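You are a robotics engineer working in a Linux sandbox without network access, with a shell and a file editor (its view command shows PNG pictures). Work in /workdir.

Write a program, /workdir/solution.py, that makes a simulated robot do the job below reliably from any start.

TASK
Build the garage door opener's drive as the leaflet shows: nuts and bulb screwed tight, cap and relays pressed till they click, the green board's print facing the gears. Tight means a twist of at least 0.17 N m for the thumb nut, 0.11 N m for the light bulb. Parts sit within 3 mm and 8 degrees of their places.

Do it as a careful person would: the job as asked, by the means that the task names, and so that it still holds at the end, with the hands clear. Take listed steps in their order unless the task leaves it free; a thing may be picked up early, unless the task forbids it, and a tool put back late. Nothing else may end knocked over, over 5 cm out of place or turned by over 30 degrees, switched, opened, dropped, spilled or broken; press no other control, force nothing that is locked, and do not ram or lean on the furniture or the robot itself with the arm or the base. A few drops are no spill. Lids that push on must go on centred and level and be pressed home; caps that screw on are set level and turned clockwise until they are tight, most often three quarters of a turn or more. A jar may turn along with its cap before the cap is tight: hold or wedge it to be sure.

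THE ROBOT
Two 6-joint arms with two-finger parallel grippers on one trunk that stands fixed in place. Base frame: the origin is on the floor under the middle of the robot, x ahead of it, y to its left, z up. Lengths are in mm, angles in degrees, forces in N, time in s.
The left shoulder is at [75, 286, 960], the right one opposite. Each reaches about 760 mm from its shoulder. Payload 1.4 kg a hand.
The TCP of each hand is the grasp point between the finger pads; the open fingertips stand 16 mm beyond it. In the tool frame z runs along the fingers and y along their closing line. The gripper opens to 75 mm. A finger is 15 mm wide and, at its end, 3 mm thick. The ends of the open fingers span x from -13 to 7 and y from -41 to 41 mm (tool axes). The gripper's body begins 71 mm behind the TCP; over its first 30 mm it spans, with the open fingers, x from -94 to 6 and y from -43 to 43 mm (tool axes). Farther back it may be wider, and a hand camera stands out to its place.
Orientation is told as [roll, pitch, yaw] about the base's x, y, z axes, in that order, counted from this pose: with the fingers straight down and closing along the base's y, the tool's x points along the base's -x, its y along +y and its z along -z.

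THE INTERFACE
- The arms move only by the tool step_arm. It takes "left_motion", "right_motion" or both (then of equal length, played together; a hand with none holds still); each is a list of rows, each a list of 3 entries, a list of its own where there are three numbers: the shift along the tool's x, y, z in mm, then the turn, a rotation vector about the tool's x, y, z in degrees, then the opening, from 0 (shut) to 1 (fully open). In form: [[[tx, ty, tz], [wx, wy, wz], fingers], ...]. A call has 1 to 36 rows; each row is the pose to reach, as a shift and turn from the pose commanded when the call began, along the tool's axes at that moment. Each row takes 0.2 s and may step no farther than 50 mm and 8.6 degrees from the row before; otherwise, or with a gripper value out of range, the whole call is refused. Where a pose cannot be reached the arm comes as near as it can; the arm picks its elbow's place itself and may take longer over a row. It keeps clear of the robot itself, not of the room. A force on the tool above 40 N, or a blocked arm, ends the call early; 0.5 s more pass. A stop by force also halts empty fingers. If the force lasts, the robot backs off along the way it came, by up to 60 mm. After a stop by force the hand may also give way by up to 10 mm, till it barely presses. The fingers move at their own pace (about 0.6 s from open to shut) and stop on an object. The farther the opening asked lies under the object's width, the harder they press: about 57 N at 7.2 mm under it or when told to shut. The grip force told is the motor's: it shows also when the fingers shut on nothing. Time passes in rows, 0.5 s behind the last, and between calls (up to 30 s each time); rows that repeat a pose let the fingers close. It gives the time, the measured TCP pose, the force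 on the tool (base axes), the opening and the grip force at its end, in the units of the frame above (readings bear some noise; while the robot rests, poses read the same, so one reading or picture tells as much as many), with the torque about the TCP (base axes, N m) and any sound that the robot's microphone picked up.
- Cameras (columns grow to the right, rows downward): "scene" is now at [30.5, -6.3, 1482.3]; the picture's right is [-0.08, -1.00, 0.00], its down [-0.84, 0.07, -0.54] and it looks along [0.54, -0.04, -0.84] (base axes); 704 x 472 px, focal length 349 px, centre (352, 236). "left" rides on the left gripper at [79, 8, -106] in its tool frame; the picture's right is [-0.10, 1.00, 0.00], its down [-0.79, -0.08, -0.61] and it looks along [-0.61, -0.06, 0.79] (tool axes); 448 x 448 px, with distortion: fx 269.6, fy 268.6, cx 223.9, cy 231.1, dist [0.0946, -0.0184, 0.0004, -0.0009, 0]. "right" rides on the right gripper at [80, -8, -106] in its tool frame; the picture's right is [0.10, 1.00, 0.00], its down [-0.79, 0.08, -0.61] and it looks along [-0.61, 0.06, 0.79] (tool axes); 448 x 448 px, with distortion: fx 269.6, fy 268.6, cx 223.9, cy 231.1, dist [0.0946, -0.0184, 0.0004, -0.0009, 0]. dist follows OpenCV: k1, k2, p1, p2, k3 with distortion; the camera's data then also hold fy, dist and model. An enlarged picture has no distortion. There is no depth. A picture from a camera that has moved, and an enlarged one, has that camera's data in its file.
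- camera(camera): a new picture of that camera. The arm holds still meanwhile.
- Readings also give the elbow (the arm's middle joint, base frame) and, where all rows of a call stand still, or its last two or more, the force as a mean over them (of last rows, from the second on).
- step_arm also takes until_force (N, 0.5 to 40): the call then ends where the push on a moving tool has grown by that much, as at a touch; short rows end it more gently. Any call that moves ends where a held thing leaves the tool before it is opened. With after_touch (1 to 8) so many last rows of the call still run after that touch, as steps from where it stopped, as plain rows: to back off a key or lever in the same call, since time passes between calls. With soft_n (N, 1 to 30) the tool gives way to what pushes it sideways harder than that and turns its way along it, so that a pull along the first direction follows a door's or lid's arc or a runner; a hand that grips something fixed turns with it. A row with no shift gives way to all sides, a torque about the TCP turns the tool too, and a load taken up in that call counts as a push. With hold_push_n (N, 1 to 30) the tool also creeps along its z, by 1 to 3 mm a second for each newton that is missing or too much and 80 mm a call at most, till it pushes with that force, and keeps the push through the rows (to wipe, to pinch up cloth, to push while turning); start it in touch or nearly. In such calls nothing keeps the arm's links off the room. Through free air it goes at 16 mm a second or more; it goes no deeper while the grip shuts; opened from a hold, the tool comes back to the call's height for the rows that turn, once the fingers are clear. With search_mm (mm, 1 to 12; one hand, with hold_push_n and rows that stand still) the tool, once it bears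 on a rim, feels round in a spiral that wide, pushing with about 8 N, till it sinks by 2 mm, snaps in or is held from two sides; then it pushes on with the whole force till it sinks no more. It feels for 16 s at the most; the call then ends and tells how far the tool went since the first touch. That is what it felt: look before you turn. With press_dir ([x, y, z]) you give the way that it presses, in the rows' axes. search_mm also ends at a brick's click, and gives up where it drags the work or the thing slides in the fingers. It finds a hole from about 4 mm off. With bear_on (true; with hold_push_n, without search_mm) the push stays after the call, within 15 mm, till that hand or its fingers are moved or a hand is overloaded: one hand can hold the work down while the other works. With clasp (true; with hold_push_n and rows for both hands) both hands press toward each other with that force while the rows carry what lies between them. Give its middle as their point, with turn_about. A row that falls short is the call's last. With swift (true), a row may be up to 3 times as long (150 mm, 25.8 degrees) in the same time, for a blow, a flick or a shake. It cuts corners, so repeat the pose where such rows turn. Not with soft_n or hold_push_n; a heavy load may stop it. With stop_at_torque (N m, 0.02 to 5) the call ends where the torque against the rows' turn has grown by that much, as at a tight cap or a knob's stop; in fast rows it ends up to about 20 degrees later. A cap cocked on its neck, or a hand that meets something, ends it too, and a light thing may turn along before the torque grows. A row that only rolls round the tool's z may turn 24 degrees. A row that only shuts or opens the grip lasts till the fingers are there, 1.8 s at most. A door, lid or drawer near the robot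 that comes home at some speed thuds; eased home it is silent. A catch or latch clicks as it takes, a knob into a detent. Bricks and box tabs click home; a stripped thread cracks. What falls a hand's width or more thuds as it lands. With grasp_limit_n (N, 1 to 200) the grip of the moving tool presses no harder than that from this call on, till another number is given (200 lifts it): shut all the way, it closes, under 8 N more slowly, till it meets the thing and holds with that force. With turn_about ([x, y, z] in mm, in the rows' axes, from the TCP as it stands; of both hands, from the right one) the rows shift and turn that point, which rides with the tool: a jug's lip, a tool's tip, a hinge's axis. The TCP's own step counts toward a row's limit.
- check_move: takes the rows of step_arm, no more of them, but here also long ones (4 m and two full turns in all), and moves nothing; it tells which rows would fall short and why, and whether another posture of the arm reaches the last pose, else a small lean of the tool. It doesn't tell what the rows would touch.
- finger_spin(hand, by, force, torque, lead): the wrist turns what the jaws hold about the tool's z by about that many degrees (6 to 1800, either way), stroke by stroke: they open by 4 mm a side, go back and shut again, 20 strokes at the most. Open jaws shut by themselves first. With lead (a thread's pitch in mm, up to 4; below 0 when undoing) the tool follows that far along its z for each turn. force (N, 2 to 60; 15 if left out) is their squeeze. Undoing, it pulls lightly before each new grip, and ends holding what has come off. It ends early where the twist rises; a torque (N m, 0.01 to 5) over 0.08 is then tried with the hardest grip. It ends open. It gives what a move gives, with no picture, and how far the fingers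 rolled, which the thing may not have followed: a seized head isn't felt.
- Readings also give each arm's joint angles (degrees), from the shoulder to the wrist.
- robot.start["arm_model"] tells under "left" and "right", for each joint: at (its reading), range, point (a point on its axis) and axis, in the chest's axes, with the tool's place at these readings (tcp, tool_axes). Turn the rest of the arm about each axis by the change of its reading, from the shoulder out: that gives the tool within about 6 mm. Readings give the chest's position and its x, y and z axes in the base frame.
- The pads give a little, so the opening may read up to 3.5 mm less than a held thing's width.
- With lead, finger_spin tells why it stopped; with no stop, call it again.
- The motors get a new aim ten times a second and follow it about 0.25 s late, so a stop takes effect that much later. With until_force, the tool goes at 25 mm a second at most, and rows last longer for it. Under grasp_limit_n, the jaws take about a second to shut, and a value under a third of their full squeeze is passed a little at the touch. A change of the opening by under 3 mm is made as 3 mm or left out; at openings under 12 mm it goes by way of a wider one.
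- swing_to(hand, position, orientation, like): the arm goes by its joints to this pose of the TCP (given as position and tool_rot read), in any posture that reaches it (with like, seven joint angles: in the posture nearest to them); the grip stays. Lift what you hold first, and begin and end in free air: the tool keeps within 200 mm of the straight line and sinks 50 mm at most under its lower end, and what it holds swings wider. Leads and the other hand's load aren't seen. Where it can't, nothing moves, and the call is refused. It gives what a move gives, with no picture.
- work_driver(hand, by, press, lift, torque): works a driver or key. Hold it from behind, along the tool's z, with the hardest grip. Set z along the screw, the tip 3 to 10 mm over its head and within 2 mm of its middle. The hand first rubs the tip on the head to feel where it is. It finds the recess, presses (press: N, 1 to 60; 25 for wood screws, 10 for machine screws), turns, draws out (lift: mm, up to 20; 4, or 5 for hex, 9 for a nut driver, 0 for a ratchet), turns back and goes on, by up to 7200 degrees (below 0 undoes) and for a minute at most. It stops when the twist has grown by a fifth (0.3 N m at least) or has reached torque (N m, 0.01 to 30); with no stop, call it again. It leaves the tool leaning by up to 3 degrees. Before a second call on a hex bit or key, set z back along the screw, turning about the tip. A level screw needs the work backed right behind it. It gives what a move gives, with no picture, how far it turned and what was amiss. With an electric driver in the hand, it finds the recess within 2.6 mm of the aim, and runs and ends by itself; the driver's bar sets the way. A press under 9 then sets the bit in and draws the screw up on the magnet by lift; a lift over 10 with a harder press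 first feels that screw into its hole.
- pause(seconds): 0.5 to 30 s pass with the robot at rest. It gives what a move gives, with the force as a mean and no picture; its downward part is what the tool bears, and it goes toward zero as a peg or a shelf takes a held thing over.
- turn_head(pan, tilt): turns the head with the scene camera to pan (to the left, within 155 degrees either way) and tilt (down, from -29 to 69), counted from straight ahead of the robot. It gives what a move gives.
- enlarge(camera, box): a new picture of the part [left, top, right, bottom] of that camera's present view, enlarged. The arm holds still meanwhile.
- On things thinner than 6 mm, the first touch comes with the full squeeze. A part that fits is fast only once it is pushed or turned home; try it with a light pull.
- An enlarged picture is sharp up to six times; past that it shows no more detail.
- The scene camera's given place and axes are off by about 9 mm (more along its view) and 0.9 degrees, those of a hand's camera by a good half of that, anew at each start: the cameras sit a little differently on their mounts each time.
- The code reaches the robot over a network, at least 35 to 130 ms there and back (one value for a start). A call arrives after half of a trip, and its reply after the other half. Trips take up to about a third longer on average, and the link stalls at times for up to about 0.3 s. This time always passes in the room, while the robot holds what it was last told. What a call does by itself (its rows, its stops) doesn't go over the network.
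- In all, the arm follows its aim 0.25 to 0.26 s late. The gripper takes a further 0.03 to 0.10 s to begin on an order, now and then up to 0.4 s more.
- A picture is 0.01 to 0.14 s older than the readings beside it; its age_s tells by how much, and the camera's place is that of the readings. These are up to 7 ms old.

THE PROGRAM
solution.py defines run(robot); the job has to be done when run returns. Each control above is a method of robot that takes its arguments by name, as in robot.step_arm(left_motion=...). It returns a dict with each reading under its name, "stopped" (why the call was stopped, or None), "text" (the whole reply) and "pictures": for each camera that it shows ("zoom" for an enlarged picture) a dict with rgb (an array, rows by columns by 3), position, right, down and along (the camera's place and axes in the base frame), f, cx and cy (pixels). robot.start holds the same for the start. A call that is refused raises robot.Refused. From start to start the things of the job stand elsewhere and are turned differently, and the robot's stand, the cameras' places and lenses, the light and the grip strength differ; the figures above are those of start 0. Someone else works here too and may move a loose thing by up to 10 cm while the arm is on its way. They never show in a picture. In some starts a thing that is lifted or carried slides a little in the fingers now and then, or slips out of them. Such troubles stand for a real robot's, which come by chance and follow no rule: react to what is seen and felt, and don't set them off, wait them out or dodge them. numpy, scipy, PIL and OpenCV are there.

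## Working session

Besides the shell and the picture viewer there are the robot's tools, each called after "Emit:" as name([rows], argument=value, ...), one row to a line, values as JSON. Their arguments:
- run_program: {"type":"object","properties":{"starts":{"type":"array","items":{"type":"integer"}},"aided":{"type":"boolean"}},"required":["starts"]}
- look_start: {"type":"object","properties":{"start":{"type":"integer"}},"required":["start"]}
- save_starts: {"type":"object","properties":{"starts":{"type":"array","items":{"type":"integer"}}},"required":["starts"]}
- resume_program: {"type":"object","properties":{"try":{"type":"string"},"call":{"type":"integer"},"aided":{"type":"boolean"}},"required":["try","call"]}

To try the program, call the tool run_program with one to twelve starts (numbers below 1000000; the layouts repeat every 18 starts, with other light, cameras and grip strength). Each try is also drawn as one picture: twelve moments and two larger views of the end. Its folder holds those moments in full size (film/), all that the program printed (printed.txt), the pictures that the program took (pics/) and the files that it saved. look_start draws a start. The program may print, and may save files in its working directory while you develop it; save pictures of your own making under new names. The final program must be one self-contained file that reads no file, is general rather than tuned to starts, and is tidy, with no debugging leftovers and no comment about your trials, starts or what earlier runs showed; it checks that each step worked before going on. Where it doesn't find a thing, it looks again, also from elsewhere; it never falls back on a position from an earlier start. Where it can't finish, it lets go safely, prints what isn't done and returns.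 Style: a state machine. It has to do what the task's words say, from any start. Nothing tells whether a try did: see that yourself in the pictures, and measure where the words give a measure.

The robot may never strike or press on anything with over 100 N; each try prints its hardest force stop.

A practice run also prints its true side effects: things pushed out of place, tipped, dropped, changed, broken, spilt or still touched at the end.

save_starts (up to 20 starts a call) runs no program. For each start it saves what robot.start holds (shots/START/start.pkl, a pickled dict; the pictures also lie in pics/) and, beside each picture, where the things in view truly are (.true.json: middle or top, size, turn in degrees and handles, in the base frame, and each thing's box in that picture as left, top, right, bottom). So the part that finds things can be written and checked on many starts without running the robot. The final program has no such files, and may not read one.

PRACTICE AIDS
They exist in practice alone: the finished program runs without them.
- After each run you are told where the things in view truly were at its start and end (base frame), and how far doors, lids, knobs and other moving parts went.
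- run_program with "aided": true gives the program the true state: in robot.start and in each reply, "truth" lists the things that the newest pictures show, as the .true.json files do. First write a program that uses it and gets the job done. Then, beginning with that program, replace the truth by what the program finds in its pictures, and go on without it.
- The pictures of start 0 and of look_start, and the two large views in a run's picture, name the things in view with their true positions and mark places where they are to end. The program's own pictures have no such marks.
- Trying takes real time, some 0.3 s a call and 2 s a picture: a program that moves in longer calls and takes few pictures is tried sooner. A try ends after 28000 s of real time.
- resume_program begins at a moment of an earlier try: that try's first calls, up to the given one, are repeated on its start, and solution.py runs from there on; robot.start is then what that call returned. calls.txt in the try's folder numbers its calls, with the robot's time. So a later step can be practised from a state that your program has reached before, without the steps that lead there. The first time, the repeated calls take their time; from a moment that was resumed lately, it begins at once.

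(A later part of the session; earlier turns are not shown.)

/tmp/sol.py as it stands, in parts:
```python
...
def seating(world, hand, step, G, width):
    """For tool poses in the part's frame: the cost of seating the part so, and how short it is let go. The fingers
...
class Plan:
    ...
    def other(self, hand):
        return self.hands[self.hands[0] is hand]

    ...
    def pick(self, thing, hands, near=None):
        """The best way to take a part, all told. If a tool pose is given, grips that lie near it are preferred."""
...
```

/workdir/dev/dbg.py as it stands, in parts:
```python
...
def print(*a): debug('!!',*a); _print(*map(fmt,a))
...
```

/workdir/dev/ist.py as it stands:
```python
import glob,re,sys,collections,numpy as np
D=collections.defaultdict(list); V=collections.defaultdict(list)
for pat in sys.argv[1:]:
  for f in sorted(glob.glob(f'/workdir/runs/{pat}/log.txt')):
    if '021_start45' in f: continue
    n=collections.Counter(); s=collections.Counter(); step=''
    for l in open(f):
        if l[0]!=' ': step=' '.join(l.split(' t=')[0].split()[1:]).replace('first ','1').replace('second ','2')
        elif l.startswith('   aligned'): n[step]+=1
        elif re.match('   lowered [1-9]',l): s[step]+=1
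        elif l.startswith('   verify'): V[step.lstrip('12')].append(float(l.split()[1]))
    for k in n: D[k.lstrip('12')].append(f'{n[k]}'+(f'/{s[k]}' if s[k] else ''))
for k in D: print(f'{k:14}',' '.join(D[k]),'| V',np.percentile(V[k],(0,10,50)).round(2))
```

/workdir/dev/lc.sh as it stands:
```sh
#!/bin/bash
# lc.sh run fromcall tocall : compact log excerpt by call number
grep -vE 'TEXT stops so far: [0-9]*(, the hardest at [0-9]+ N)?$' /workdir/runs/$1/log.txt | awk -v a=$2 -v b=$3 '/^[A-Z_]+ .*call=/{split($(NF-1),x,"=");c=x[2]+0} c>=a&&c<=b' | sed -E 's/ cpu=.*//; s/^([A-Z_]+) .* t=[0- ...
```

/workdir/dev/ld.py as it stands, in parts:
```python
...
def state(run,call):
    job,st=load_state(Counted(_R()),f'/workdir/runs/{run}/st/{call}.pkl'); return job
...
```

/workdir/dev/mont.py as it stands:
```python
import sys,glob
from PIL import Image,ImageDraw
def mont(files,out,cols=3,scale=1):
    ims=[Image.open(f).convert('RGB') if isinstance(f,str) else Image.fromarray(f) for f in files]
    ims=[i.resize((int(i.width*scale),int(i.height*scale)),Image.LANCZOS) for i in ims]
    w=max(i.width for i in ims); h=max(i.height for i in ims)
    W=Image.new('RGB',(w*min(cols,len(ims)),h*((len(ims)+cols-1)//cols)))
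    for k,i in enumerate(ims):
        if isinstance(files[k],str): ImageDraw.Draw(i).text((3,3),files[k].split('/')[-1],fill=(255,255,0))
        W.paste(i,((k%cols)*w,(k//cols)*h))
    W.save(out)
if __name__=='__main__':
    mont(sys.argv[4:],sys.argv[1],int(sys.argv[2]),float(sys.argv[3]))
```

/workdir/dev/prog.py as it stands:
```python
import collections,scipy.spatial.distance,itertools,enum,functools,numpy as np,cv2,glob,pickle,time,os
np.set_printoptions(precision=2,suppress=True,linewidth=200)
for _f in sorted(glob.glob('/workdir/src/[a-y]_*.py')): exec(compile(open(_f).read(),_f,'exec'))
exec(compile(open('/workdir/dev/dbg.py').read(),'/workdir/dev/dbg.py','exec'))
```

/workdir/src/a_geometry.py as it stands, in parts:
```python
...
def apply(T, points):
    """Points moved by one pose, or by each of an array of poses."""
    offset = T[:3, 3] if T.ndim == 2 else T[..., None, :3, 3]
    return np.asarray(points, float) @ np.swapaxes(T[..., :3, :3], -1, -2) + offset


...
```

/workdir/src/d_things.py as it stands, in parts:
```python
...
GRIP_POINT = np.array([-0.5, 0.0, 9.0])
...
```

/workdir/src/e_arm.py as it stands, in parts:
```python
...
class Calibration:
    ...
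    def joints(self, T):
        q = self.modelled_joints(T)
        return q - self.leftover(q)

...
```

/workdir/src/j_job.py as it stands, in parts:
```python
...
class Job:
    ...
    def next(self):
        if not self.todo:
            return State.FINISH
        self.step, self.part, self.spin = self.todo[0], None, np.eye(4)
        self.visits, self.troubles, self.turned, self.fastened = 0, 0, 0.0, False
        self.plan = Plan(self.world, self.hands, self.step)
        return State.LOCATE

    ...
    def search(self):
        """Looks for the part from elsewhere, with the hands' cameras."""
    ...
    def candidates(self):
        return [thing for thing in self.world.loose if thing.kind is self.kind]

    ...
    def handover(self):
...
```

View /tmp/m.png

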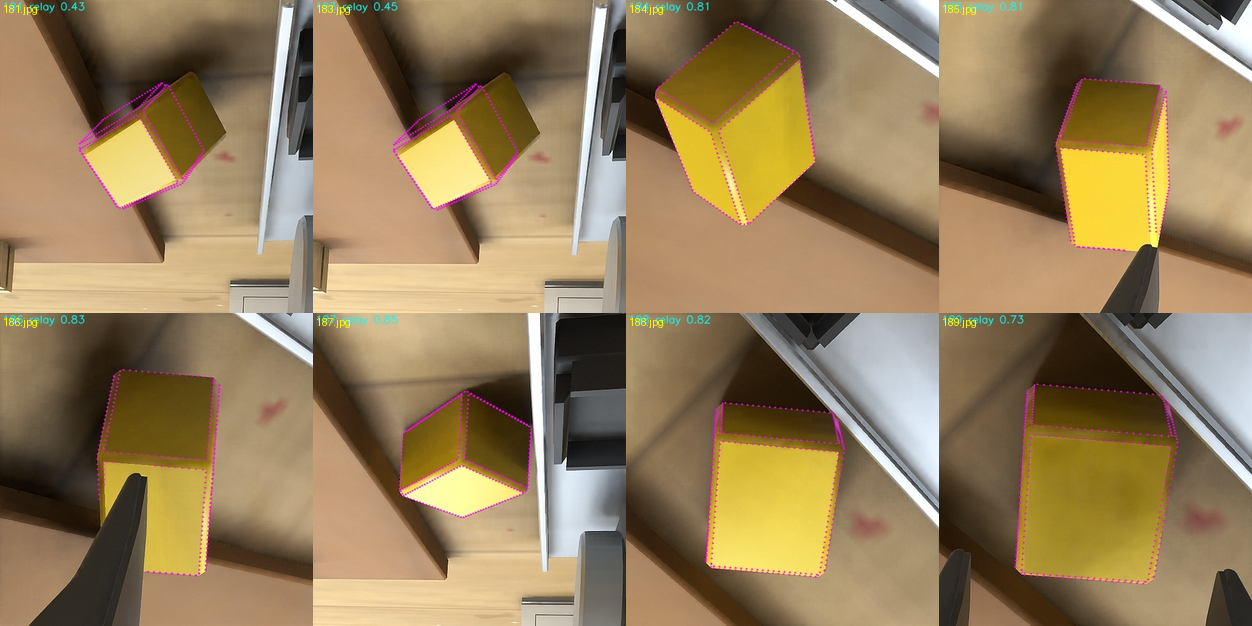

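```bash
cd /workdir/runs; for r in 023_start54 023_start61; do a=$(grep -m1 "LOCATE plate" $r/log.txt | sed -E 's/.*call=([0-9]+).*/\1/'); b=$(grep -m1 "NEXT plate" $r/log.txt | sed -E 's/.*call=([0-9]+).*/\1/'); echo "=== $r"; ../dev/lc.sh $r $a $b | cut -c1-2600; done; grep -n "PLATE\b" ../src/d_things.py | head; python ../dev/ist.py '023_*' 2>&1 | tail -20
```

```text
=== 023_start54

NEXT@328 
LOCATE@328 | chassis 0.79 800.90 [-0.02 -0.02 -0.00 -0.00 0.00 0.01] 
STUDY@332 | #74 sight l 0.94 367 [-0.37 -0.69 -0.07] turn 0.70 
APPROACH@335 | #75 sight l 0.95 225 [-2.8 0.6 1.2] turn 0.20 | pick left 26.01 lean 45 width 32 46 seat 1032.65 tilt 0.53 [473.5 286.6 772.4] | #76 sight l 0.90 311 [0.21 0.60 -0.45] turn 0.50 
GRASP@341 | reached [-0.5 1.5 -0.3] | closed 31.10 32 [-0.5 2.1 -0.5] 
INSPECT@348 | #77 sight l 0.80 283 [-0.00 0.73 0.60] turn 0.60 | seat cost 1001.66 0.00 held [4.0 0.0 14.5] [-0.71 -0.00 -0.71] 
HANDOVER@349 | #78 sight l 0.90 288 [0.05 0.09 -0.02] turn 0.00 | #79 sight r 0.73 347 [-4.9 2.0 1.4] turn 0.60 | #80 sight r 0.89 268 [0.9 4.9 -0.4] turn 0.20 | reached [0.06 0.23 0.32] | closed 31.60 32 [-0.1 1.3 0.4] 
INSPECT@366 | #81 sight r 0.88 302 [-2.9 -1.2 9.5] turn 8.80 | seat cost 2.16 0.00 held [-24.7 3.0 42.1] [-0.78 0.00 -0.62] 
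CARRY@367 | lag r [-0.0 0.7 -0.3 1.8 -0.2 0.4] | #82 bearings r 0.63 485 [1.4 -0.5 -1.9] | #83 sight r 0.96 282 [-1.6 -0.2 -0.3] turn 0.10 
INSERT@371 | lag r [-0.1 0.4 -0.3 1.0 0.1 -0.0] | #84 bearings r 0.61 474 [0.7 -1.7 0.7] | aligned [1.5 -1.1 38.2] | lowered 0 [-2.2 1.3 35.0] | lowered 1 [-0.5 1.2 32.4] | lowered 0 [-1.5 1.2 33.1] | lowered 1 [-0.5 1.1 32.1] | #85 bearings r 0.60 401 [-1.4 1.4 0.5] | aligned [-4.9 0.7 31.3] | #86 sight r 0.66 243 [-4.9 -2.4 -0.1] turn 2.20 
INSPECT@389 | #87 sight r 0.90 273 [2.2 -0.4 -0.6] turn 1.80 | seat cost 2.20 0.00 held [-21.3 5.2 39.0] [-0.79 -0.00 -0.62] 
CARRY@390 | lag r [0.2 0.5 -0.1 1.8 -0.1 0.2] | #88 bearings r 0.62 500 [1.5 -1.3 -1.3] | #89 sight r 0.92 274 [0.01 0.04 0.00] turn 0.10 
INSERT@394 | lag r [0.0 0.4 -0.2 1.4 0.1 -0.1] | #90 bearings r 0.63 483 [0.1 -1.2 0.7] | aligned [2.5 -2.2 35.5] [-0.40 0.69 0.00] | #91 sight r 0.92 275 [0.36 -0.11 -0.05] turn 0.10 | #92 bearings r 0.62 494 [-0.11 -0.11 0.10] | aligned [0.5 -2.4 38.4] [-0.2 -1.0 0.0] | lowered 0 [-0.6 0.3 31.8] | #93 bearings r 0.57 413 [-1.1 2.7 0.7] | aligned [-4.3 1.6 30.7] [-0.45 0.78 0.00] | #94 sight r 0.88 233 [-0.53 0.35 -0.19] turn 0.20 | lag r [-0.1 0.2 -0.6 -1.1 1.0 0.1] | #95 bearings r 0.58 382 [0.2 -2.3 -0.6] | aligned [-3.6 0.6 30.8] [-0.20 -0.88 0.00] | #96 sight r 0.94 269 [-0.42 0.66 -0.12] turn 0.50 | #97 bearings r 0.58 400 [-0.7 3.2 0.3] | aligned [-2.8 0.8 30.1] [0.75 0.50 0.00] | #98 sight r 0.86 249 [-2.2 0.1 0.4] turn 0.50 | lag r [-0.1 0.3 1.2 0.4 -0.3 -0.1] 
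INSPECT@433 | #99 sight r 0.91 239 [0.23 0.11 -0.17] turn 0.50 | seat cost 2.29 0.00 held [-20.9 8.0 38.7] [-0.79 -0.01 -0.62] 
CARRY@434 | lag r [-0.0 0.3 0.4 1.2 -0.2 0.1] | #100 bearings r 0.58 466 [1.6 -3.3 -0.7] | #101 sight r 0.83 243 [0.14 0.25 0.03] turn 0.20 
INSERT@437 | #102 bearings r 0.62 470 [0.08 0.10 0.98] | aligned [-0.9 0.2 43.1] [-0.80 0.00 0.00] | lowered 0 [-5.4 3.8 42.8] | #103 sight r 0.94 243 [0.31 0.43 -0.36] turn 0.30 | #104 bearings r 0.60 458 [-1.7 2.1 -0.7] | aligned [0.1 -0.4 43.2] [0.77 -0.72 0.00] | lag r [0.0 -0.6 0.1 -1.4 0.3 -0.1] | lowered 0 [-3.4 1.5 41.5] | lowered 1 [-1.6 -0.5 40.6] | lowered 2 [-1.1 -0.8 40.0] | lowered 3 [0.3 -0.5 40.0] | #105 sight r 0.93 239 [0.28 -0.10 -0.04] turn 0.10 | #106 bearings r 0.59 450 [1.3 -1.8 0.6] | aligned [-1.6 1.8 42.5] [-0.1 1.3 0.0] | lowered 0 [-5.5 3.8 41.4] | #107 sight r 0.93 169 [-1.1 0.6 -0.0] turn 0.00 | #108 bearings r 0.61 451 [0.44 -0.48 -0.63] | aligned [-1.9 -0.4 41.4] [-1.0 -1.2 0.0] | lowered 0 [-5.6 1.8 41.2] | lowered 1 [-1.4 2.5 40.2] | lowered 2 [-1.4 2.0 40.0] | lowered 3 [-1.8 -0.3 39.5] | #109 sight r 0.94 239 [-0.23 -0.15 0.02] turn 0.10 | #110 bearings r 0.58 471 [-1.9 2.1 0.8] | aligned [0.1 0.7 43.0] [1.8 0.3 0.0] | lowered 0 [-2.5 2.5 42.6] | lowered 1 [0.2 -0.9 41.6] | lowered 2 [0.1 -1.0 41.1] | lowered 3 [1.4 -1.3 40.5] | #111 sight r 0.94 238 [-0.39 -0.07 0.01] turn 0.10 | #112 bearings r 0.62 433 [1.7 -2.0 0.1] | aligned [-1.1 0.6 43.1] [-1.7 1.2 0.0] | lowered 0 [-6.5 2.9 42.9] | #113 sight r 0.78 238 [0.39 0.74 0.58] turn 0.70 | #114 bearings r 0.59 460 [-0.12 -0.22 -0.75] | aligned [-0.1 -2.3 42.4] [0.5 -2.2 0.0] | lowered 0 [-4.7 1.0 41.7] | lowered 1 [-1.5 1.7 40.9] | lowered 2 [-0.1 -0.6 40.8] | lowered 3 [0.0 -2.1 40.4] | #115 sight r 0.95 238 [-0.19 -0.57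 -0.62] turn 0.70 | !! plate: the part does not go in 
RECOVER@504 | lag r [0.0 0.4 0.9 1.0 -0.8 -0.1] 
INSPECT@506 | #116 sight r 0.87 230 [-2.3 1.3 0.3] turn 0.20 | seat cost 5.07 0.00 held [-21.0 11.9 38.9] [-0.79 -0.00 -0.62] 
SET_DOWN@507 | lag r [0.1 -0.5 -0.5 1.4 -2.4 -0.1] | !! plate: the part has been put down to be taken anew 
RECOVER@512 
LOCATE@512 | gone plate 0.52 | chassis 0.79 800.90 [-0.02 -0.01 -0.00 -0.00 0.00 0.00] | found plate [1.4 0.0] [416.1 -266.1 758.8] 
STUDY@517 | #117 sight r 0.91 369 [0.6 1.5 0.2] turn 0.60 
APPROACH@520 | #118 sight r 0.95 391 [0.5 -1.2 0.0] turn 0.20 | pick right 34.70 lean 35 width 32 38 seat 2.00 tilt 0.73 [416.0 -265.8 761.9] | #119 sight r 0.94 391 [0.09 -0.41 0.12] turn 0.30 
GRASP@526 | reached [-1.0 -1.5 -0.9] | closed 31.00 32 [-1.3 0.2 -0.8] 
INSPECT@536 | #120 sight r 0.91 304 [-0.13 0.10 0.44] turn 0.30 | seat cost 1.03 0.00 held [4.7 -0.1 18.0] [-0.58 0.00 -0.81] 
CARRY@537 | lag r [-0.0 0.6 0.1 1.1 -0.7 -0.1] | #121 bearings r 0.69 488 [1.6 -2.4 -0.6] | #122 sight r 0.83 303 [0.15 0.02 -0.08] turn 0.10 
INSERT@540 | lag r [0.0 0.4 -0.3 1.2 -0.6 0.0] | #123 bearings r 0.65 534 [-0.43 -0.35 -0.39] | aligned [0.6 -1.4 42.9] | lowered 0 [4.7 -1.4 29.6] | #124 bearings r 0.63 540 [-0.3 1.4 1.1] | aligned [0.7 1.2 22.4] | lowered 0 [0.4 -0.3 10.9] | lag r [0.1 -0.3 -1.1 1.5 -0.1 0.1] | lowered 0 [0.8 0.9 4.8] | lowered 1 [1.0 2.1 -0.1] 
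RELEASE@554 
VERIFY@557 | #125 bearings r 0.67 489 [-1.3 1.1 -0.8] | #126 sight r 0.88 345 [0.17 -0.95 0.11] turn 0.10 | verify 0.88 [0.10 0.51 -0.32] [0.52 -0.32 0.17] 
NEXT@560 
LOCATE@560 | chassis 0.79 748.90 [-0.00 -0.02 -0.00 0.00 -0.00 0.01] 
=== 023_start61

NEXT@295 
LOCATE@295 | chassis 0.80 814.20 [-0.07 -0.04 -0.00 0.00 -0.00 0.03] 
STUDY@299 | #69 sight l 0.95 369 [-0.13 -0.20 -0.76] turn 0.70 
APPROACH@302 | #70 sight l 0.97 249 [-1.9 0.6 0.5] turn 0.40 | pick left 28.54 lean 45 width 32 46 seat 1031.65 tilt 0.21 [529.8 186.2 757.7] | #71 sight l 0.94 311 [0.34 -0.30 0.03] turn 0.10 
GRASP@308 | reached [1.7 -0.2 0.2] | closed 31.50 32 [1.2 0.7 -0.1] | lag l [0.0 0.5 1.2 -1.2 0.1 0.4] 
INSPECT@317 | #72 sight l 0.93 310 [0.0 -0.7 1.2] turn 0.20 | seat cost 1001.66 0.00 held [0.5 -0.0 12.2] [-0.71 -0.00 -0.71] 
HANDOVER@318 | #73 sight l 0.92 310 [0.01 -0.15 -0.01] turn 0.10 | #74 sight r 0.79 261 [-6.1 6.6 1.3] turn 0.30 | #75 sight r 0.76 293 [-0.1 1.6 -0.5] turn 0.20 | reached [1.2 -0.6 0.9] | closed 31.80 32 [1.2 -0.3 1.2] 
INSPECT@336 | #76 sight r 0.88 310 [-0.4 -2.6 0.6] turn 0.20 | seat cost 5.37 0.00 held [-17.6 0.8 44.2] [-0.87 -0.00 -0.50] 
CARRY@337 | lag r [-0.0 0.1 0.3 1.7 -0.5 0.0] | #77 bearings r 0.72 386 [0.8 0.1 -1.0] | #78 sight r 0.58 306 [-2.7 0.2 -6.3] turn 6.10 
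INSPECT@341 | #79 sight r 0.87 318 [-2.3 -0.3 -0.9] turn 3.10 | seat cost 15.00 6.00 held [-10.0 4.6 46.0] [-0.86 0.06 -0.51] 
CARRY@342 | lag r [0.1 0.6 0.8 0.8 -1.0 -0.1] | #80 bearings r 0.73 367 [0.1 1.1 -0.8] | #81 sight r 0.88 313 [5.1 -0.5 0.2] turn 2.40 
INSPECT@345 | #82 sight r 0.91 300 [1.7 -1.8 6.9] turn 6.80 | seat cost 6.83 0.00 held [-17.2 -1.8 43.1] [-0.82 -0.00 -0.57] 
CARRY@346 | #83 bearings r 0.71 420 [1.0 -2.2 0.6] | #84 sight r 0.88 259 [0.28 -0.99 0.00] turn 0.00 
INSERT@349 | #85 bearings r 0.69 380 [-0.06 0.37 -0.47] | aligned [-0.3 -0.8 41.0] | lowered 0 [1.8 1.0 27.9] | #86 bearings r 0.72 330 [-0.4 -1.1 0.8] | aligned [-0.4 0.6 27.9] | lowered 0 [-4.4 1.6 26.5] | lowered 1 [-2.0 2.4 26.5] | lowered 2 [-0.4 0.7 25.2] | lowered 3 [0.6 0.2 21.5] | lag r [-0.0 -0.4 -0.3 -1.3 1.1 0.2] | lowered 0 [-6.1 1.9 20.5] | #87 sight r 0.88 221 [0.2 -0.1 -1.4] turn 0.70 | #88 bearings r 0.71 341 [-1.1 2.6 -0.4] | aligned [1.1 -0.8 23.8] [-0.86 -0.26 0.00] | lowered 0 [-4.9 0.4 19.3] | lowered 1 [-2.7 1.8 19.0] | lowered 2 [-1.5 0.3 18.2] | lowered 3 [-0.1 -0.1 16.0] | #89 sight r 0.87 259 [-5.6 2.2 -0.6] turn 0.20 
INSPECT@379 | #90 sight r 0.80 361 [-1.8 -1.2 0.1] turn 0.10 | seat cost 17.36 8.00 held [-13.7 4.4 41.7] [-0.83 0.01 -0.56] 
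CARRY@380 | lag r [-0.0 0.9 -0.3 1.7 -0.5 0.3] | #91 bearings r 0.73 396 [0.47 -0.47 0.18] | #92 sight r 0.88 302 [5.9 -1.2 -0.2] turn 0.10 
INSPECT@384 | #93 sight r 0.88 310 [-0.59 -0.60 0.05] turn 0.00 | seat cost 14.38 6.00 held [-14.3 -1.1 42.3] [-0.83 0.01 -0.56] 
CARRY@385 | lag r [-0.1 0.6 -0.1 1.4 -1.1 0.2] | #94 bearings r 0.73 387 [1.1 -1.9 0.3] | #95 sight r 0.82 259 [2.0 0.7 -0.1] turn 0.10 
INSERT@388 | lag r [0.2 0.4 0.1 1.2 -1.1 -0.1] | #96 bearings r 0.70 406 [-0.8 2.3 -0.8] | aligned [-0.6 1.3 39.9] [-0.40 0.69 0.00] | lowered 0 [2.7 -2.4 21.7] | lag r [0.0 0.2 0.1 1.2 -0.7 0.0] | #97 bearings r 0.71 349 [-0.36 0.03 -0.02] | aligned [1.7 -0.9 22.1] [-0.45 0.78 0.00] | #98 sight r 0.88 271 [-5.4 0.3 0.3] turn 0.20 
INSPECT@403 | #99 sight r 0.84 354 [-4.5 0.8 0.1] turn 0.10 | seat cost 17.08 8.00 held [-13.1 6.7 40.8] [-0.83 0.01 -0.56] 
CARRY@404 | lag r [0.0 0.6 -0.1 1.8 -0.4 0.2] | #100 bearings r 0.71 404 [0.2 -1.0 0.6] | #101 sight r 0.89 302 [5.4 -1.1 -0.2] turn 0.00 
INSPECT@408 | #102 sight r 0.89 371 [0.22 0.18 0.02] turn 0.10 | seat cost 13.17 4.00 held [-14.3 1.4 42.4] [-0.83 0.01 -0.56] 
CARRY@409 | lag r [-0.1 0.2 0.4 1.3 -1.4 -0.2] | #103 bearings r 0.71 400 [0.8 -1.2 -0.0] | #104 sight r 0.89 380 [2.9 -1.5 -0.0] turn 0.20 
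INSPECT@412 | #105 sight r 0.88 354 [0.26 0.05 -0.03] turn 0.10 | seat cost 14.18 4.00 held [-14.5 -2.1 42.6] [-0.83 0.01 -0.56] 
CARRY@413 | lag r [0.1 0.5 0.4 0.8 -1.1 -0.3] | #106 bearings r 0.74 387 [-0.41 0.73 -0.05] | #107 sight r 0.86 262 [-0.6 -2.2 0.1] turn 0.10 
INSERT@416 | lag r [0.0 0.6 -0.1 1.8 -0.8 0.0] | #108 bearings r 0.72 391 [-0.26 0.57 -0.23] | aligned [-2.0 2.4 41.2] [-0.80 0.00 0.00] | #109 sight r 0.85 256 [1.0 1.8 -0.1] turn 0.00 | lag r [-0.1 -0.0 -0.1 1.8 -0.6 0.0] | #110 bearings r 0.71 439 [-0.04 -0.21 0.49] | aligned [1.5 -1.3 40.5] [0.77 -0.72 0.00] | lowered 0 [-0.9 -0.7 32.1] | #111 bearings r 0.65 331 [-0.30 0.13 0.66] | aligned [-6.3 3.6 31.9] [-0.90 0.00 0.00] | #112 sight r 0.83 217 [0.14 0.46 -0.03] turn 0.00 | #113 bearings r 0.70 348 [-0.2 1.6 -1.0] | aligned [-0.3 -1.1 25.7] [0.66 -0.61 0.00] | lowered 0 [0.5 0.6 15.4] | lowered 0 [-3.9 0.7 15.5] | lowered 1 [-0.0 1.6 14.7] | lowered 2 [0.9 4.0 14.6] | lowered 3 [0.6 3.0 14.4] | #114 sight r 0.84 290 [-2.0 -2.6 -0.1] turn 0.10 | #115 bearings r 0.69 366 [0.9 -2.6 -0.5] | aligned [1.5 0.4 24.4] [-0.06 0.90 0.00] | lowered 0 [-1.2 0.2 15.3] | lowered 0 [-2.1 2.6 14.8] | lowered 1 [-0.4 3.4 14.6] | lowered 2 [-0.2 3.4 14.2] | lowered 3 [0.5 4.7 13.8] | #116 sight r 0.85 323 [-7.5 3.2 -0.4] turn 1.20 | lag r [-0.2 0.8 0.0 1.4 -1.2 0.1] 
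INSPECT@467 | #117 sight r 0.78 356 [-0.9 -1.8 0.1] turn 0.20 | seat cost 81.13 8.00 held [-10.9 6.4 38.3] [-0.83 -0.02 -0.56] 
HANDOVER@468 | lag r [0.1 0.7 0.3 1.5 -0.4 -0.4] | #118 sight r 0.70 372 [4.4 -1.0 1.2] turn 0.40 
INSPECT@470 | #119 sight r 0.81 303 [1.2 -0.0 0.4] turn 0.40 | seat cost 75.94 8.00 held [-10.7 0.5 38.2] [-0.83 -0.03 -0.56] 
HANDOVER@471 | #120 sight r 0.82 294 [-1.9 -0.7 -0.7] turn 1.10 
INSPECT@473 | #121 sight r 0.84 294 [0.90 -0.22 0.53] turn 1.50 | seat cost 16.98 8.00 held [-10.5 1.3 37.2] [-0.83 0.02 -0.56] 
SET_DOWN@474 | !! plate: the part has been put down to be taken anew 
RECOVER@478 
LOCATE@478 | gone plate 1.00 | chassis 0.80 814.20 [-0.06 -0.02 -0.00 0.00 -0.00 0.03] | found plate [1.3 0.0] [505.6 -404.8 744.6] 
STUDY@483 | #122 sight r 0.89 383 [0.6 0.7 1.0] turn 0.30 
APPROACH@486 | #123 sight r 0.95 311 [-1.2 -0.7 0.6] turn 0.20 | pick right 12.86 lean 20 width 32 38 seat 1.33 tilt 0.45 [505.2 -404.8 747.8] | #124 sight r 0.94 311 [-0.4 -2.4 -0.0] turn 0.10 
GRASP@492 | reached [-0.27 0.14 -0.64] | closed 30.90 32 [0.48 -0.04 0.40] 
INSPECT@497 | #125 sight r 0.91 279 [-0.18 0.01 0.18] turn 0.40 | seat cost 0.33 0.00 held [1.5 -0.1 18.0] [-0.34 -0.00 -0.94] 
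CARRY@498 | #126 bearings r 0.82 532 [1.8 -2.5 0.7] | #127 sight r 0.89 280 [-0.04 -0.12 -0.07] turn 0.30 
INSERT@501 | lag r [-0.1 0.4 -0.9 1.3 -0.4 -0.2] | #128 bearings r 0.81 552 [-0.01 0.46 -0.16] | aligned [-1.1 1.5 47.2] | lowered 0 [0.4 -2.0 36.2] | lowered 0 [2.0 0.1 28.8] | #129 bearings r 0.80 582 [-0.49 0.09 0.31] | aligned [2.2 1.1 20.2] | lowered 0 [-0.1 -1.1 11.4] | lowered 0 [1.4 0.8 -0.0] 
RELEASE@515 
VERIFY@518 | #130 bearings r 0.82 605 [-0.7 2.0 -0.3] | #131 sight r 0.93 271 [-0.38 -0.12 -0.30] turn 0.30 | verify 0.93 [0.28 -0.27 -0.30] [0.40 -0.30 0.32] 
NEXT@521 
LOCATE@521 | chassis 0.79 755.20 [-0.07 -0.03 0.00 0.00 -0.00 0.05] 
239:PLATE = Kind(
269:KINDS = [PLATE, BOARD, RELAY, CAP, LIMIT_GEAR, BUSHING, DRIVE_GEAR, BULB, CAPACITOR, SPACER, SPROCKET, SHAFT, NUT]
291:    Step('plate', PLATE, BOSS, 76.8, 36.0, 20.2),
lower bushing  3/4 1/1 1 1/2 2 2/3 1 1 1 1/1 1 1 | V [0.68 0.72 0.86]
shaft          1 1 1 1 1 1 4 2 1 1 1 2 | V [0.77 0.78 0.8 ]
limit gear     1/1 1 1/1 1 1/1 1/1 1 1/1 1 1 1 1 | V [0.6  0.63 0.7 ]
drive gear     1 2 1 1 1 1 1 1 1 1 1 1 | V [0.47 0.51 0.56]
spacer         3/7 1 1/3 1/1 1 1 1/1 1/1 1 1 1 1/1 1 1/1 1/1 2 1 1 1 1 1 1 1 1 | V [0.83 0.83 0.89]
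plate          16/15 2 3 3 3/4 3 12/12 3 2 2 2/1 2 | V [0.85 0.86 0.92]
upper bushing  2 2 3/1 4/2 2 2 2 2 5/2 3/1 3/1 4/3 | V [0.71 0.77 0.9 ]
thumb nut      1 1 1 2/6 1 1/1 1/1 1 1 1 1 1 1 1 1 1 1 1 1 1 1 1 1 1 | V [0.52 0.57 0.63]
sprocket       1 1 2/3 1 1 1 1 1 1 1 1 1 | V [0.52 0.55 0.58]
cap            1 1 1 1/1 1 1 1 1/1 1/1 1 1 1 | V [0.78 0.78 0.82]
board          1 1 1 1 1 1 1 1 2 1 1 1 | V [0.58 0.62 0.7 ]
capacitor      1 1 1 2 1 1 1 1 1 1 1 1 | V [0.63 0.65 0.7 ]
relay          1 1 1/1 1 2/3 4/8 5/6 1 3/6 1 1/1 1 1 1/2 2/3 1 1 1 1 1/1 1 1 | V [0.55 0.65 0.72]
bulb           1 1 1 1 1 1 1 1/1 1 1 1 1 | V [0.53 0.62 0.68]
```

```bash
cd /workdir/runs; sed -n 70,135p ../src/d_things.py; sed -n 236,248p ../src/d_things.py; cat > /tmp/b.py <<'E'
import glob,re,numpy as np
for f in sorted(glob.glob('/workdir/runs/02[123]_*/log.txt')):
    st=None; out=[]
    for l in open(f):
        if re.match('[A-Z_]+ ',l):
            w=l.split(); st=w[0]; on=w[1]=='plate'
            if on and st in('HANDOVER','SET_DOWN','RELEASE','GRASP'): out.append(st[:2])
        elif on:
            m=re.search(r'seat cost ([\d.]+) ([\d.]+) held \[(.*?)\] \[(.*?)\]',l)
            if m and out[-1] in('HA','GR'): out.append(f'({float(m[1]):.0f} [{m[3]}] [{m[4]}])')
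            if 'aligned' in l: out.append('.')
    print(f[14:25],int(f.split('start')[1].split('/')[0])%18,' '.join(out).replace(' .','.'))
E
python /tmp/b.py | cut -c1-250
```

```text
def yawed(step, span, *faces):
    return [turns(2, yaw) @ face for yaw in np.arange(0, span, step) for face in faces or [np.eye(3)]]


EITHER_END = tilts((0, 1), (180, 1))
LEANING = tilts((24, 8), (44, 12), (70, 12), (110, 12), (150, 10))


class Kind:
    """A kind of part. It may rest on a flat surface or lean on something. A grip is its azimuth, the width
    there, its point or height on the axis, and a cost. The part fits its place after any turn by spin, and its
    edges repeat after a turn by pitch."""
    face = EZ

    def __init__(self, name, colour, count, shape, grips, rests=EITHER_END, leans=LEANING, spin=15, pitch=0,
                 reversible=False, squeeze=200):
        self.name, self.colour, self.count, self.shape, self.grips = name, colour, count, shape, grips
        self.rests, self.leans, self.pitch, self.reversible, self.squeeze = rests, leans, pitch, reversible, squeeze
        self.round = spin < 90
        self.spins = self.spin(np.arange(0, 360, spin))
        skin = np.concatenate(list(shape.hulls()))
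        self.height, self.width = skin[:, 2].max(), 2 * norm(skin[:, :2]).max()
        self.middle = EZ * self.height / 2
        self.skin = shape.edges[::max(1, len(shape.edges) // 120), :3]

    @property
    def flip(self):
        return pose(turns(0, 180), 2 * self.middle)

    @staticmethod
    def spin(degrees):
        return pose(turns(2, degrees))

    def at(self, R, middle):
        """The pose with this orientation and this middle."""
        return pose(R, middle - R @ self.middle)

    def slant(self, view, X):
        """The cosine of the angle at which the part's face is seen."""
        return unit(apply(inv(X), view.T[:3, 3]) - self.middle) @ self.face

    def telling(self, view, X):
        """How surely a picture shows that the part is this way round (up to 1) or the other (down to -1)."""
        return np.clip((abs(self.slant(view, X)) - 0.15) / 0.45, 0, 1)

    def ways(self, X):
        """The poses that come to the same."""
        return np.array([X, X @ self.flip][:1 + self.reversible])

    def sightings(self, poses, view, stiffness, reach, others):
        """Like search, also trying the teeth at other turns."""
        reaches = (10, 7, 5, 3) if view.steady else (16, 11, 7, 5, 3)
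        matches = search(self.shape, poses, view, stiffness, reach, others, best=4, reaches=reaches)
        if self.pitch:
            poses = [match.X @ self.spin(self.pitch * k / 4) for match in matches[:2] for k in range(4)]
            matches += search(self.shape, poses, view, stiffness, 4, others, reaches=reaches[-4:])
        return sorted(matches, key=lambda match: -match.evidence)


class Marked(Kind):
    """A part whose outline is much the same either way round; only a mark on its face tells."""

    def telling(self, view, X):
        weight, facing = super().telling(view, X), self.slant(view, X) > 0
SPACER = Kind(
    'spacer', 'dark', 2, turned_part([(7.95, 0, 1), (7.95, 70, 1)], 4.4, [(4.4, 0), (4.4, 70)], 1.5),
    [(0, 16, 60, 0), (0, 16, 45, 1), (0, 16, 20, 2)], tilts((0, 1), (90, 30)), tilts((78, 24)), reversible=True)
PLATE = Kind(
    'plate', 'blue', 1, plate_shape(), [(0, 32, 5, 0), (0, 32, 7, 1), (0, 32, (-42, 0, 5), 8), (0, 32, (42, 0, 5), 8)],
    yawed(7.5, 180), yawed(15, 360, turns(1, 7)), spin=180, reversible=True)
NUT = Kind(
    'thumb nut', 'light', 2,
    turned_part([(8, 0, 1), (8, 4, 0.6)], 4.3, [(5, 0), (4.6, 14)]).teeth(24, 11.5, 12.5, 4, 14, 4.3, pointed=True),
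    [(0, 25, 12.5, 0), (0, 25, 16, 1.5), (0, 25, 3, 1.5)], EITHER_END + tilts((90, 18)), pitch=15)
CAP = Kind(
    'cap', 'red', 1, turned_part([(10, 0, 1), (10, 9, 0.5), (10, 11.5, 1), (8, 13.55, 1)], mouths=[(6.3, 0)]),
    [(0, 20, 13, 0), (0, 20, 15.5, 1.5), (0, 20, 1, 0.5), (0, 20, -2, 2)], EITHER_END + tilts((90, 18)))
021_start36 0 GR (1002 [2.9 0.2 15.2] [-0.70 -0.01 -0.71]) HA (2 [-23.0 1.1 45.1] [-0.82 0.01 -0.57])... RE GR (2 [-0.1 -0.2 11.8] [-0.57 0.01 -0.82])........... SE GR GR GR GR GR (2 [0.1 -0.3 20.9] [-0.71 0.04 -0.70]).... RE
021_start37 1 
021_start38 2 GR (10 [-2.8 -0.0 12.5] [0.50 0.01 -0.87]). RE
021_start39 3 GR (2 [1.0 0.0 13.0] [-0.70 0.00 -0.71]). RE
021_start40 4 GR (0 [0.1 0.2 11.8] [0.00 -0.00 -1.00]). RE
021_start41 5 GR (1002 [3.1 0.2 15.5] [-0.71 0.00 -0.71]) HA (5 [-16.7 0.8 45.3] [-0.87 -0.01 -0.50]). RE
021_start42 6 GR (1 [3.6 0.1 15.7] [-0.50 0.00 -0.87]). RE
021_start43 7 GR (1001 [0.5 0.1 13.8] [-0.64 0.00 -0.77]) HA (2 [-21.6 0.1 44.6] [-0.82 -0.00 -0.58]). RE
021_start44 8 GR (2 [1.9 0.1 13.2] [-0.64 0.00 -0.77]). RE
021_start45 9 
022_start46 10 GR (1 [-0.2 0.1 12.2] [0.17 -0.01 -0.98]).. RE
022_start47 11 GR (1 [3.3 0.0 14.3] [-0.64 -0.01 -0.77]).. RE
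022_start48 12 GR (1 [1.3 0.1 14.4] [-0.64 0.01 -0.77])... RE
022_start49 13 GR (0 [0.6 0.1 13.3] [-0.17 -0.00 -0.99]).. RE
022_start50 14 GR (1 [0.4 -0.0 13.3] [-0.34 0.01 -0.94]).. RE
022_start51 15 GR (2 [2.0 0.1 13.3] [-0.64 0.00 -0.77]).. RE
022_start52 16 GR (1002 [1.6 0.0 12.7] [-0.71 -0.01 -0.71]) HA (3 [-18.9 0.6 44.4] [-0.83 -0.01 -0.56])........ RE GR (1 [1.6 -0.2 14.3] [-0.57 -0.00 -0.82]).... RE
022_start53 17 GR (1 [-0.2 0.1 14.2] [0.17 -0.01 -0.98]).. RE
022_start55 1 GR (0 [-0.4 0.1 13.1] [0.00 0.00 -1.00])... RE
022_start63 9 GR (0 [-0.4 -0.0 12.9] [-0.00 -0.01 -1.00]).. RE
023_start54 0 GR (1002 [4.0 0.0 14.5] [-0.71 -0.00 -0.71]) HA (2 [-24.7 3.0 42.1] [-0.78 0.00 -0.62]).............. SE GR (1 [4.7 -0.1 18.0] [-0.58 0.00 -0.81]).. RE
023_start56 2 GR (3 [1.9 0.0 12.8] [-0.71 0.00 -0.71]).. RE
023_start57 3 GR (2 [4.1 0.0 14.4] [-0.71 0.00 -0.71])... RE
023_start58 4 GR (0 [-0.3 0.0 13.0] [0.00 0.00 -1.00])... RE
023_start59 5 GR (1002 [2.6 0.1 13.3] [-0.71 0.00 -0.71]) HA (3 [-21.5 0.7 45.3] [-0.82 0.01 -0.57])... RE
023_start60 6 GR (1 [3.4 0.1 14.1] [-0.50 0.00 -0.86])... RE
023_start61 7 GR (1002 [0.5 -0.0 12.2] [-0.71 -0.00 -0.71]) HA (5 [-17.6 0.8 44.2] [-0.87 -0.00 -0.50]).......... HA (76 [-10.7 0.5 38.2] [-0.83 -0.03 -0.56]) HA (17 [-10.5 1.3 37.2] [-0.83 0.02 -0.56]) SE GR (0 [1.5 -0.1 18.0] [-0.34 -0.00 -0.94])..
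023_start62 8 GR (1 [2.8 0.1 14.1] [-0.65 0.00 -0.76])... RE
023_start64 10 GR (1 [-0.3 0.0 14.2] [0.17 -0.01 -0.98]).. RE
023_start66 12 GR (2 [1.4 0.3 11.9] [-0.64 -0.00 -0.77]).. RE
023_start68 14 GR (1 [2.6 0.1 13.7] [-0.50 -0.01 -0.87]).. RE
023_start81 9 GR (0 [-0.5 0.1 11.9] [0.00 -0.00 -1.00]).. RE
```

```bash
cd /workdir/dev; export OMP_NUM_THREADS=1; grep -n "def plate_shape" -A12 ../src/d_things.py; grep -n "^BOARD" -A6 ../src/d_things.py; cat > /tmp/a.py <<'E'
from ld import *
np.set_printoptions(precision=1,suppress=True,linewidth=200)
for r in ('023_start54','023_start61','023_start59','022_start52','023_start56','023_start57'):
    c=[int(l.split('call=')[1].split()[0]) for l in open(f'/workdir/runs/{r}/log.txt') if l.startswith('LOCATE plate')][0]
    job=state(r,c); job.next(); w=job.world; plan=job.plan; g=plan.grips
    for h in job.hands: h.q=h.joints(h.home)
    part=job.candidates()[0]
    for extra in (0,25):
        for h in job.hands: plan.seating[h]=plan.seating[h]+extra*(abs(g.G[g.parent,0,0,3])>30)*(g.cost[g.parent]>=8)
        pk=plan.pick(part,job.hands); 
        print(r,extra,pk.hand.side,round(pk.cost,1),'grip at',apply(pk.G,GRIP_POINT),'lean',g.lean[pk.family],end=' ')
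        if plan.seating[pk.hand][pk.family]>100:
            o=plan.handover(pk.hand,pk.G,pk.width); print('-> cost',round(o.cost,1),apply(o.G,GRIP_POINT),'lean',g.lean[o.family],'seat',plan.seating[plan.other(pk.hand)][o.family].round(1),end='')
        print()
E
PYTHONPATH=$PYTHONPATH:. python /tmp/a.py
```

```text
198:def plate_shape():
199-    shape = Shape(1.5).box((-59, -16, 0), (59, 16, 5))
200-    for (x, radius), z in itertools.product(((-44.1, 4.7), (0, 10), (44.1, 4.7)), (0, 5)):
201-        shape.ring((x, 0, z), radius)
202-    return shape
203-
204-
205-def board_shape():
206-    shape = Shape(1.5).box((-30, -0.8, 0), (30, 0.8, 56))
207-    shape.box((7, -7.6, 7.5), (21, -0.8, 21.2), 0.8).box((-19, -3.5, 9), (3, -0.8, 19), 0.4)
208-    shape.box((-19, -2.5, 24.7), (-9, -0.8, 31.6), 0.4).tube((12.8, -0.8, 28.6), 4, 3.6, 0, -EY)
209-    shape.path([(-14.4, -0.9, 49.4), (-14.4, -0.9, 42.5), (-9.4, -0.9, 42.5)])
210-    return shape.path([(6.3, -0.9, 49.4), (6.3, -0.9, 42.5)])
249:BOARD = Board(
250-    'board', 'green', 1, board_shape(),
251-    [(azimuth, 60, height, cost) for azimuth in (90, 270) for height, cost in ((47, 0), (53, 1.5), (36, 1), (15, 3))]
252-    + [(azimuth, 1.6, (x, 0, 50), 2 + abs(x) / 10) for azimuth in (0, 180) for x in (-18, 0, 18)]
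253-    + [(azimuth, 14, (14, -10.7, 14.3), 25) for azimuth in (90, 270)],
254-    yawed(12, 360), yawed(20, 360, turns(0, -90)), spin=360)
255-CAPACITOR = Capacitor(
023_start54 0 left 26.3 grip at [0. 0. 7.] lean 45 -> cost 11.4 [42. -0.  5.] lean 60 seat 11.6
023_start54 25 left 51.3 grip at [0. 0. 7.] lean 45 -> cost 36.4 [42. -0.  5.] lean 60 seat 36.6
023_start61 0 left 28.4 grip at [0. 0. 5.] lean 45 -> cost 11.4 [-42.   0.   5.] lean 60 seat 11.6
023_start61 25 left 52.4 grip at [0. 0. 5.] lean 0 -> cost 40.2 [-42.   0.   5.] lean -100 seat 1063.0
023_start59 0 left 26.5 grip at [0. 0. 5.] lean 45 -> cost 11.4 [-42.   0.   5.] lean 60 seat 11.6
023_start59 25 left 39.3 grip at [0. 0. 5.] lean -10 -> cost 26.6 [42.  0.  5.] lean -150 seat 1063.0
022_start52 0 left 26.8 grip at [0. 0. 7.] lean -40 -> cost 12.6 [42. -0.  5.] lean 60 seat 11.6
022_start52 25 left 45.3 grip at [-42.   0.   5.] lean -40 -> cost 23.0 [0. 0. 5.] lean 50 seat 15.8
023_start56 0 left 8.1 grip at [0. 0. 5.] lean 45 
023_start56 25 left 8.1 grip at [0. 0. 5.] lean 45 
023_start57 0 left 4.1 grip at [0. 0. 7.] lean 45 
023_start57 25 left 4.1 grip at [0. 0. 7.] lean 45 
```

```bash
cd /workdir/dev; export OMP_NUM_THREADS=1; cat > /tmp/a.py <<'E'
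from ld import *
np.set_printoptions(precision=0,suppress=True,linewidth=200)
for r in ('023_start54','021_start36','023_start61','021_start43','023_start59','022_start52'):
    c=[int(l.split('call=')[1].split()[0]) for l in open(f'/workdir/runs/{r}/log.txt') if l.startswith('LOCATE plate')][0]
    job=state(r,c); job.next(); w=job.world; plan=job.plan; g=plan.grips
    for h in job.hands: h.q=h.joints(h.home)
    part=job.candidates()[0]
    for extra in (25,25):
        for h in job.hands: plan.seating[h]=plan.seating[h]+extra*(g.cost[g.parent]>=8)
        pk=plan.pick(part,job.hands); 
        print(r,pk.hand.side,round(pk.cost,1),apply(pk.G,GRIP_POINT)[0].round(),'lean',g.lean[pk.family],end=' ')
        h,G,fam=pk.hand,pk.G,pk.family
        for _ in range(5):
            if plan.seating[h][fam]<24: break
            o=plan.handover(h,G,32)
            if o.cost+12>=plan.seating[h][fam]: break
            h=plan.other(h); G,fam=o.G,o.family
            print('->',h.side[0],round(o.cost,1),apply(o.G,GRIP_POINT)[0].round(),'lean',g.lean[o.family],'seat',plan.seating[h][o.family].round(1),end=' ')
        print()
E
PYTHONPATH=$PYTHONPATH:. python /tmp/a.py; python hoc.py 2>&1 | tail -5; grep -c '^HANDOVER' ../runs/023*/log.txt | tr '\n' ' '; cat ../runs/023*/log.txt | awk '/^[A-Z_]+ /{s=$1} /!!/{print s, $0}' | sed -E 's/ +!! [a-z ]+://' | sort | uniq -c | sort -rn
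```

```text
023_start54 left 51.3 0.0 lean 45 -> r 36.4 42.0 lean 60 seat 36.6 -> l 22.0 -42.0 lean 180 seat 1063.0 -> r 1.8 0.0 lean 35 seat 1.2 
023_start54 left 52.5 -42.0 lean -40 -> r 23.6 0.0 lean 50 seat 15.8 
021_start36 left 51.0 0.0 lean 45 -> r 36.4 42.0 lean 60 seat 36.6 -> l 21.4 -42.0 lean 70 seat 1067.0 -> r 1.0 0.0 lean 35 seat 1.2 
021_start36 left 53.2 42.0 lean 0 -> r 33.0 0.0 lean -100 seat 1030.0 -> l 20.9 42.0 lean 160 seat 1088.0 -> r 1.3 0.0 lean 35 seat 1.2 
023_start61 left 52.4 0.0 lean 0 -> r 40.2 -42.0 lean -100 seat 1063.0 -> l 20.0 42.0 lean 170 seat 1063.0 -> r 1.5 0.0 lean 35 seat 1.2 
023_start61 left 52.4 42.0 lean 0 -> r 32.2 0.0 lean -100 seat 1030.0 -> l 20.1 42.0 lean 160 seat 1088.0 -> r 1.0 0.0 lean 30 seat 0.9 
021_start43 left 52.5 42.0 lean 0 -> r 32.2 0.0 lean -110 seat 1030.0 -> l 20.1 42.0 lean 150 seat 1063.0 -> r 0.5 0.0 lean 20 seat 0.4 
021_start43 left 52.5 42.0 lean 0 -> r 32.2 0.0 lean -110 seat 1030.0 -> l 20.1 42.0 lean 150 seat 1088.0 -> r 0.5 0.0 lean 20 seat 0.4 
023_start59 left 39.3 0.0 lean -10 -> r 26.6 42.0 lean -150 seat 1063.0 -> l 7.6 0.0 lean 60 seat 6.2 
023_start59 left 39.3 0.0 lean -10 -> r 26.6 42.0 lean -150 seat 1088.0 -> l 7.6 0.0 lean 60 seat 6.2 
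022_start52 left 45.3 -42.0 lean -40 -> r 23.0 0.0 lean 50 seat 15.8 
022_start52 left 45.3 -42.0 lean -40 -> r 23.0 0.0 lean 50 seat 15.8 
../runs/023_start54/log.txt:6 ../runs/023_start56/log.txt:2 ../runs/023_start57/log.txt:3 ../runs/023_start58/log.txt:4 ../runs/023_start59/log.txt:1 ../runs/023_start60/log.txt:3 ../runs/023_start61/log.txt:5 ../runs/023_start62/log.txt:3 ../runs/023_start64/log.txt:17 ../runs/023_start66/log.txt:0 ../runs/023_start68/log.txt:20 ../runs/023_start81/log.txt:5      22 APPROACH the right arm has fallen short
     12 FINISH    !! the drive is built
      7 APPROACH the part is no longer where it was
      5 GRASP the fingers did not close on the part
      4 STUDY the part is not where it seemed to be
      4 SET_DOWN the part has been put down to be taken anew
      3 APPROACH no hand can take the part
      1 VERIFY the part is not to be seen in its place
      1 RELEASE the step makes no headway
      1 INSERT the part does not go in
      1 FINISH second relay, bulb
      1 FINISH first thumb nut, second thumb nut, sprocket, cap, board, capacitor, first relay, second relay, bulb
      1 FINISH first relay, second relay, bulb
      1 CARRY the right arm was stopped: stopped in row 5 (right hand): the held thing left the tool; the commanded pose is now the measured one
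```

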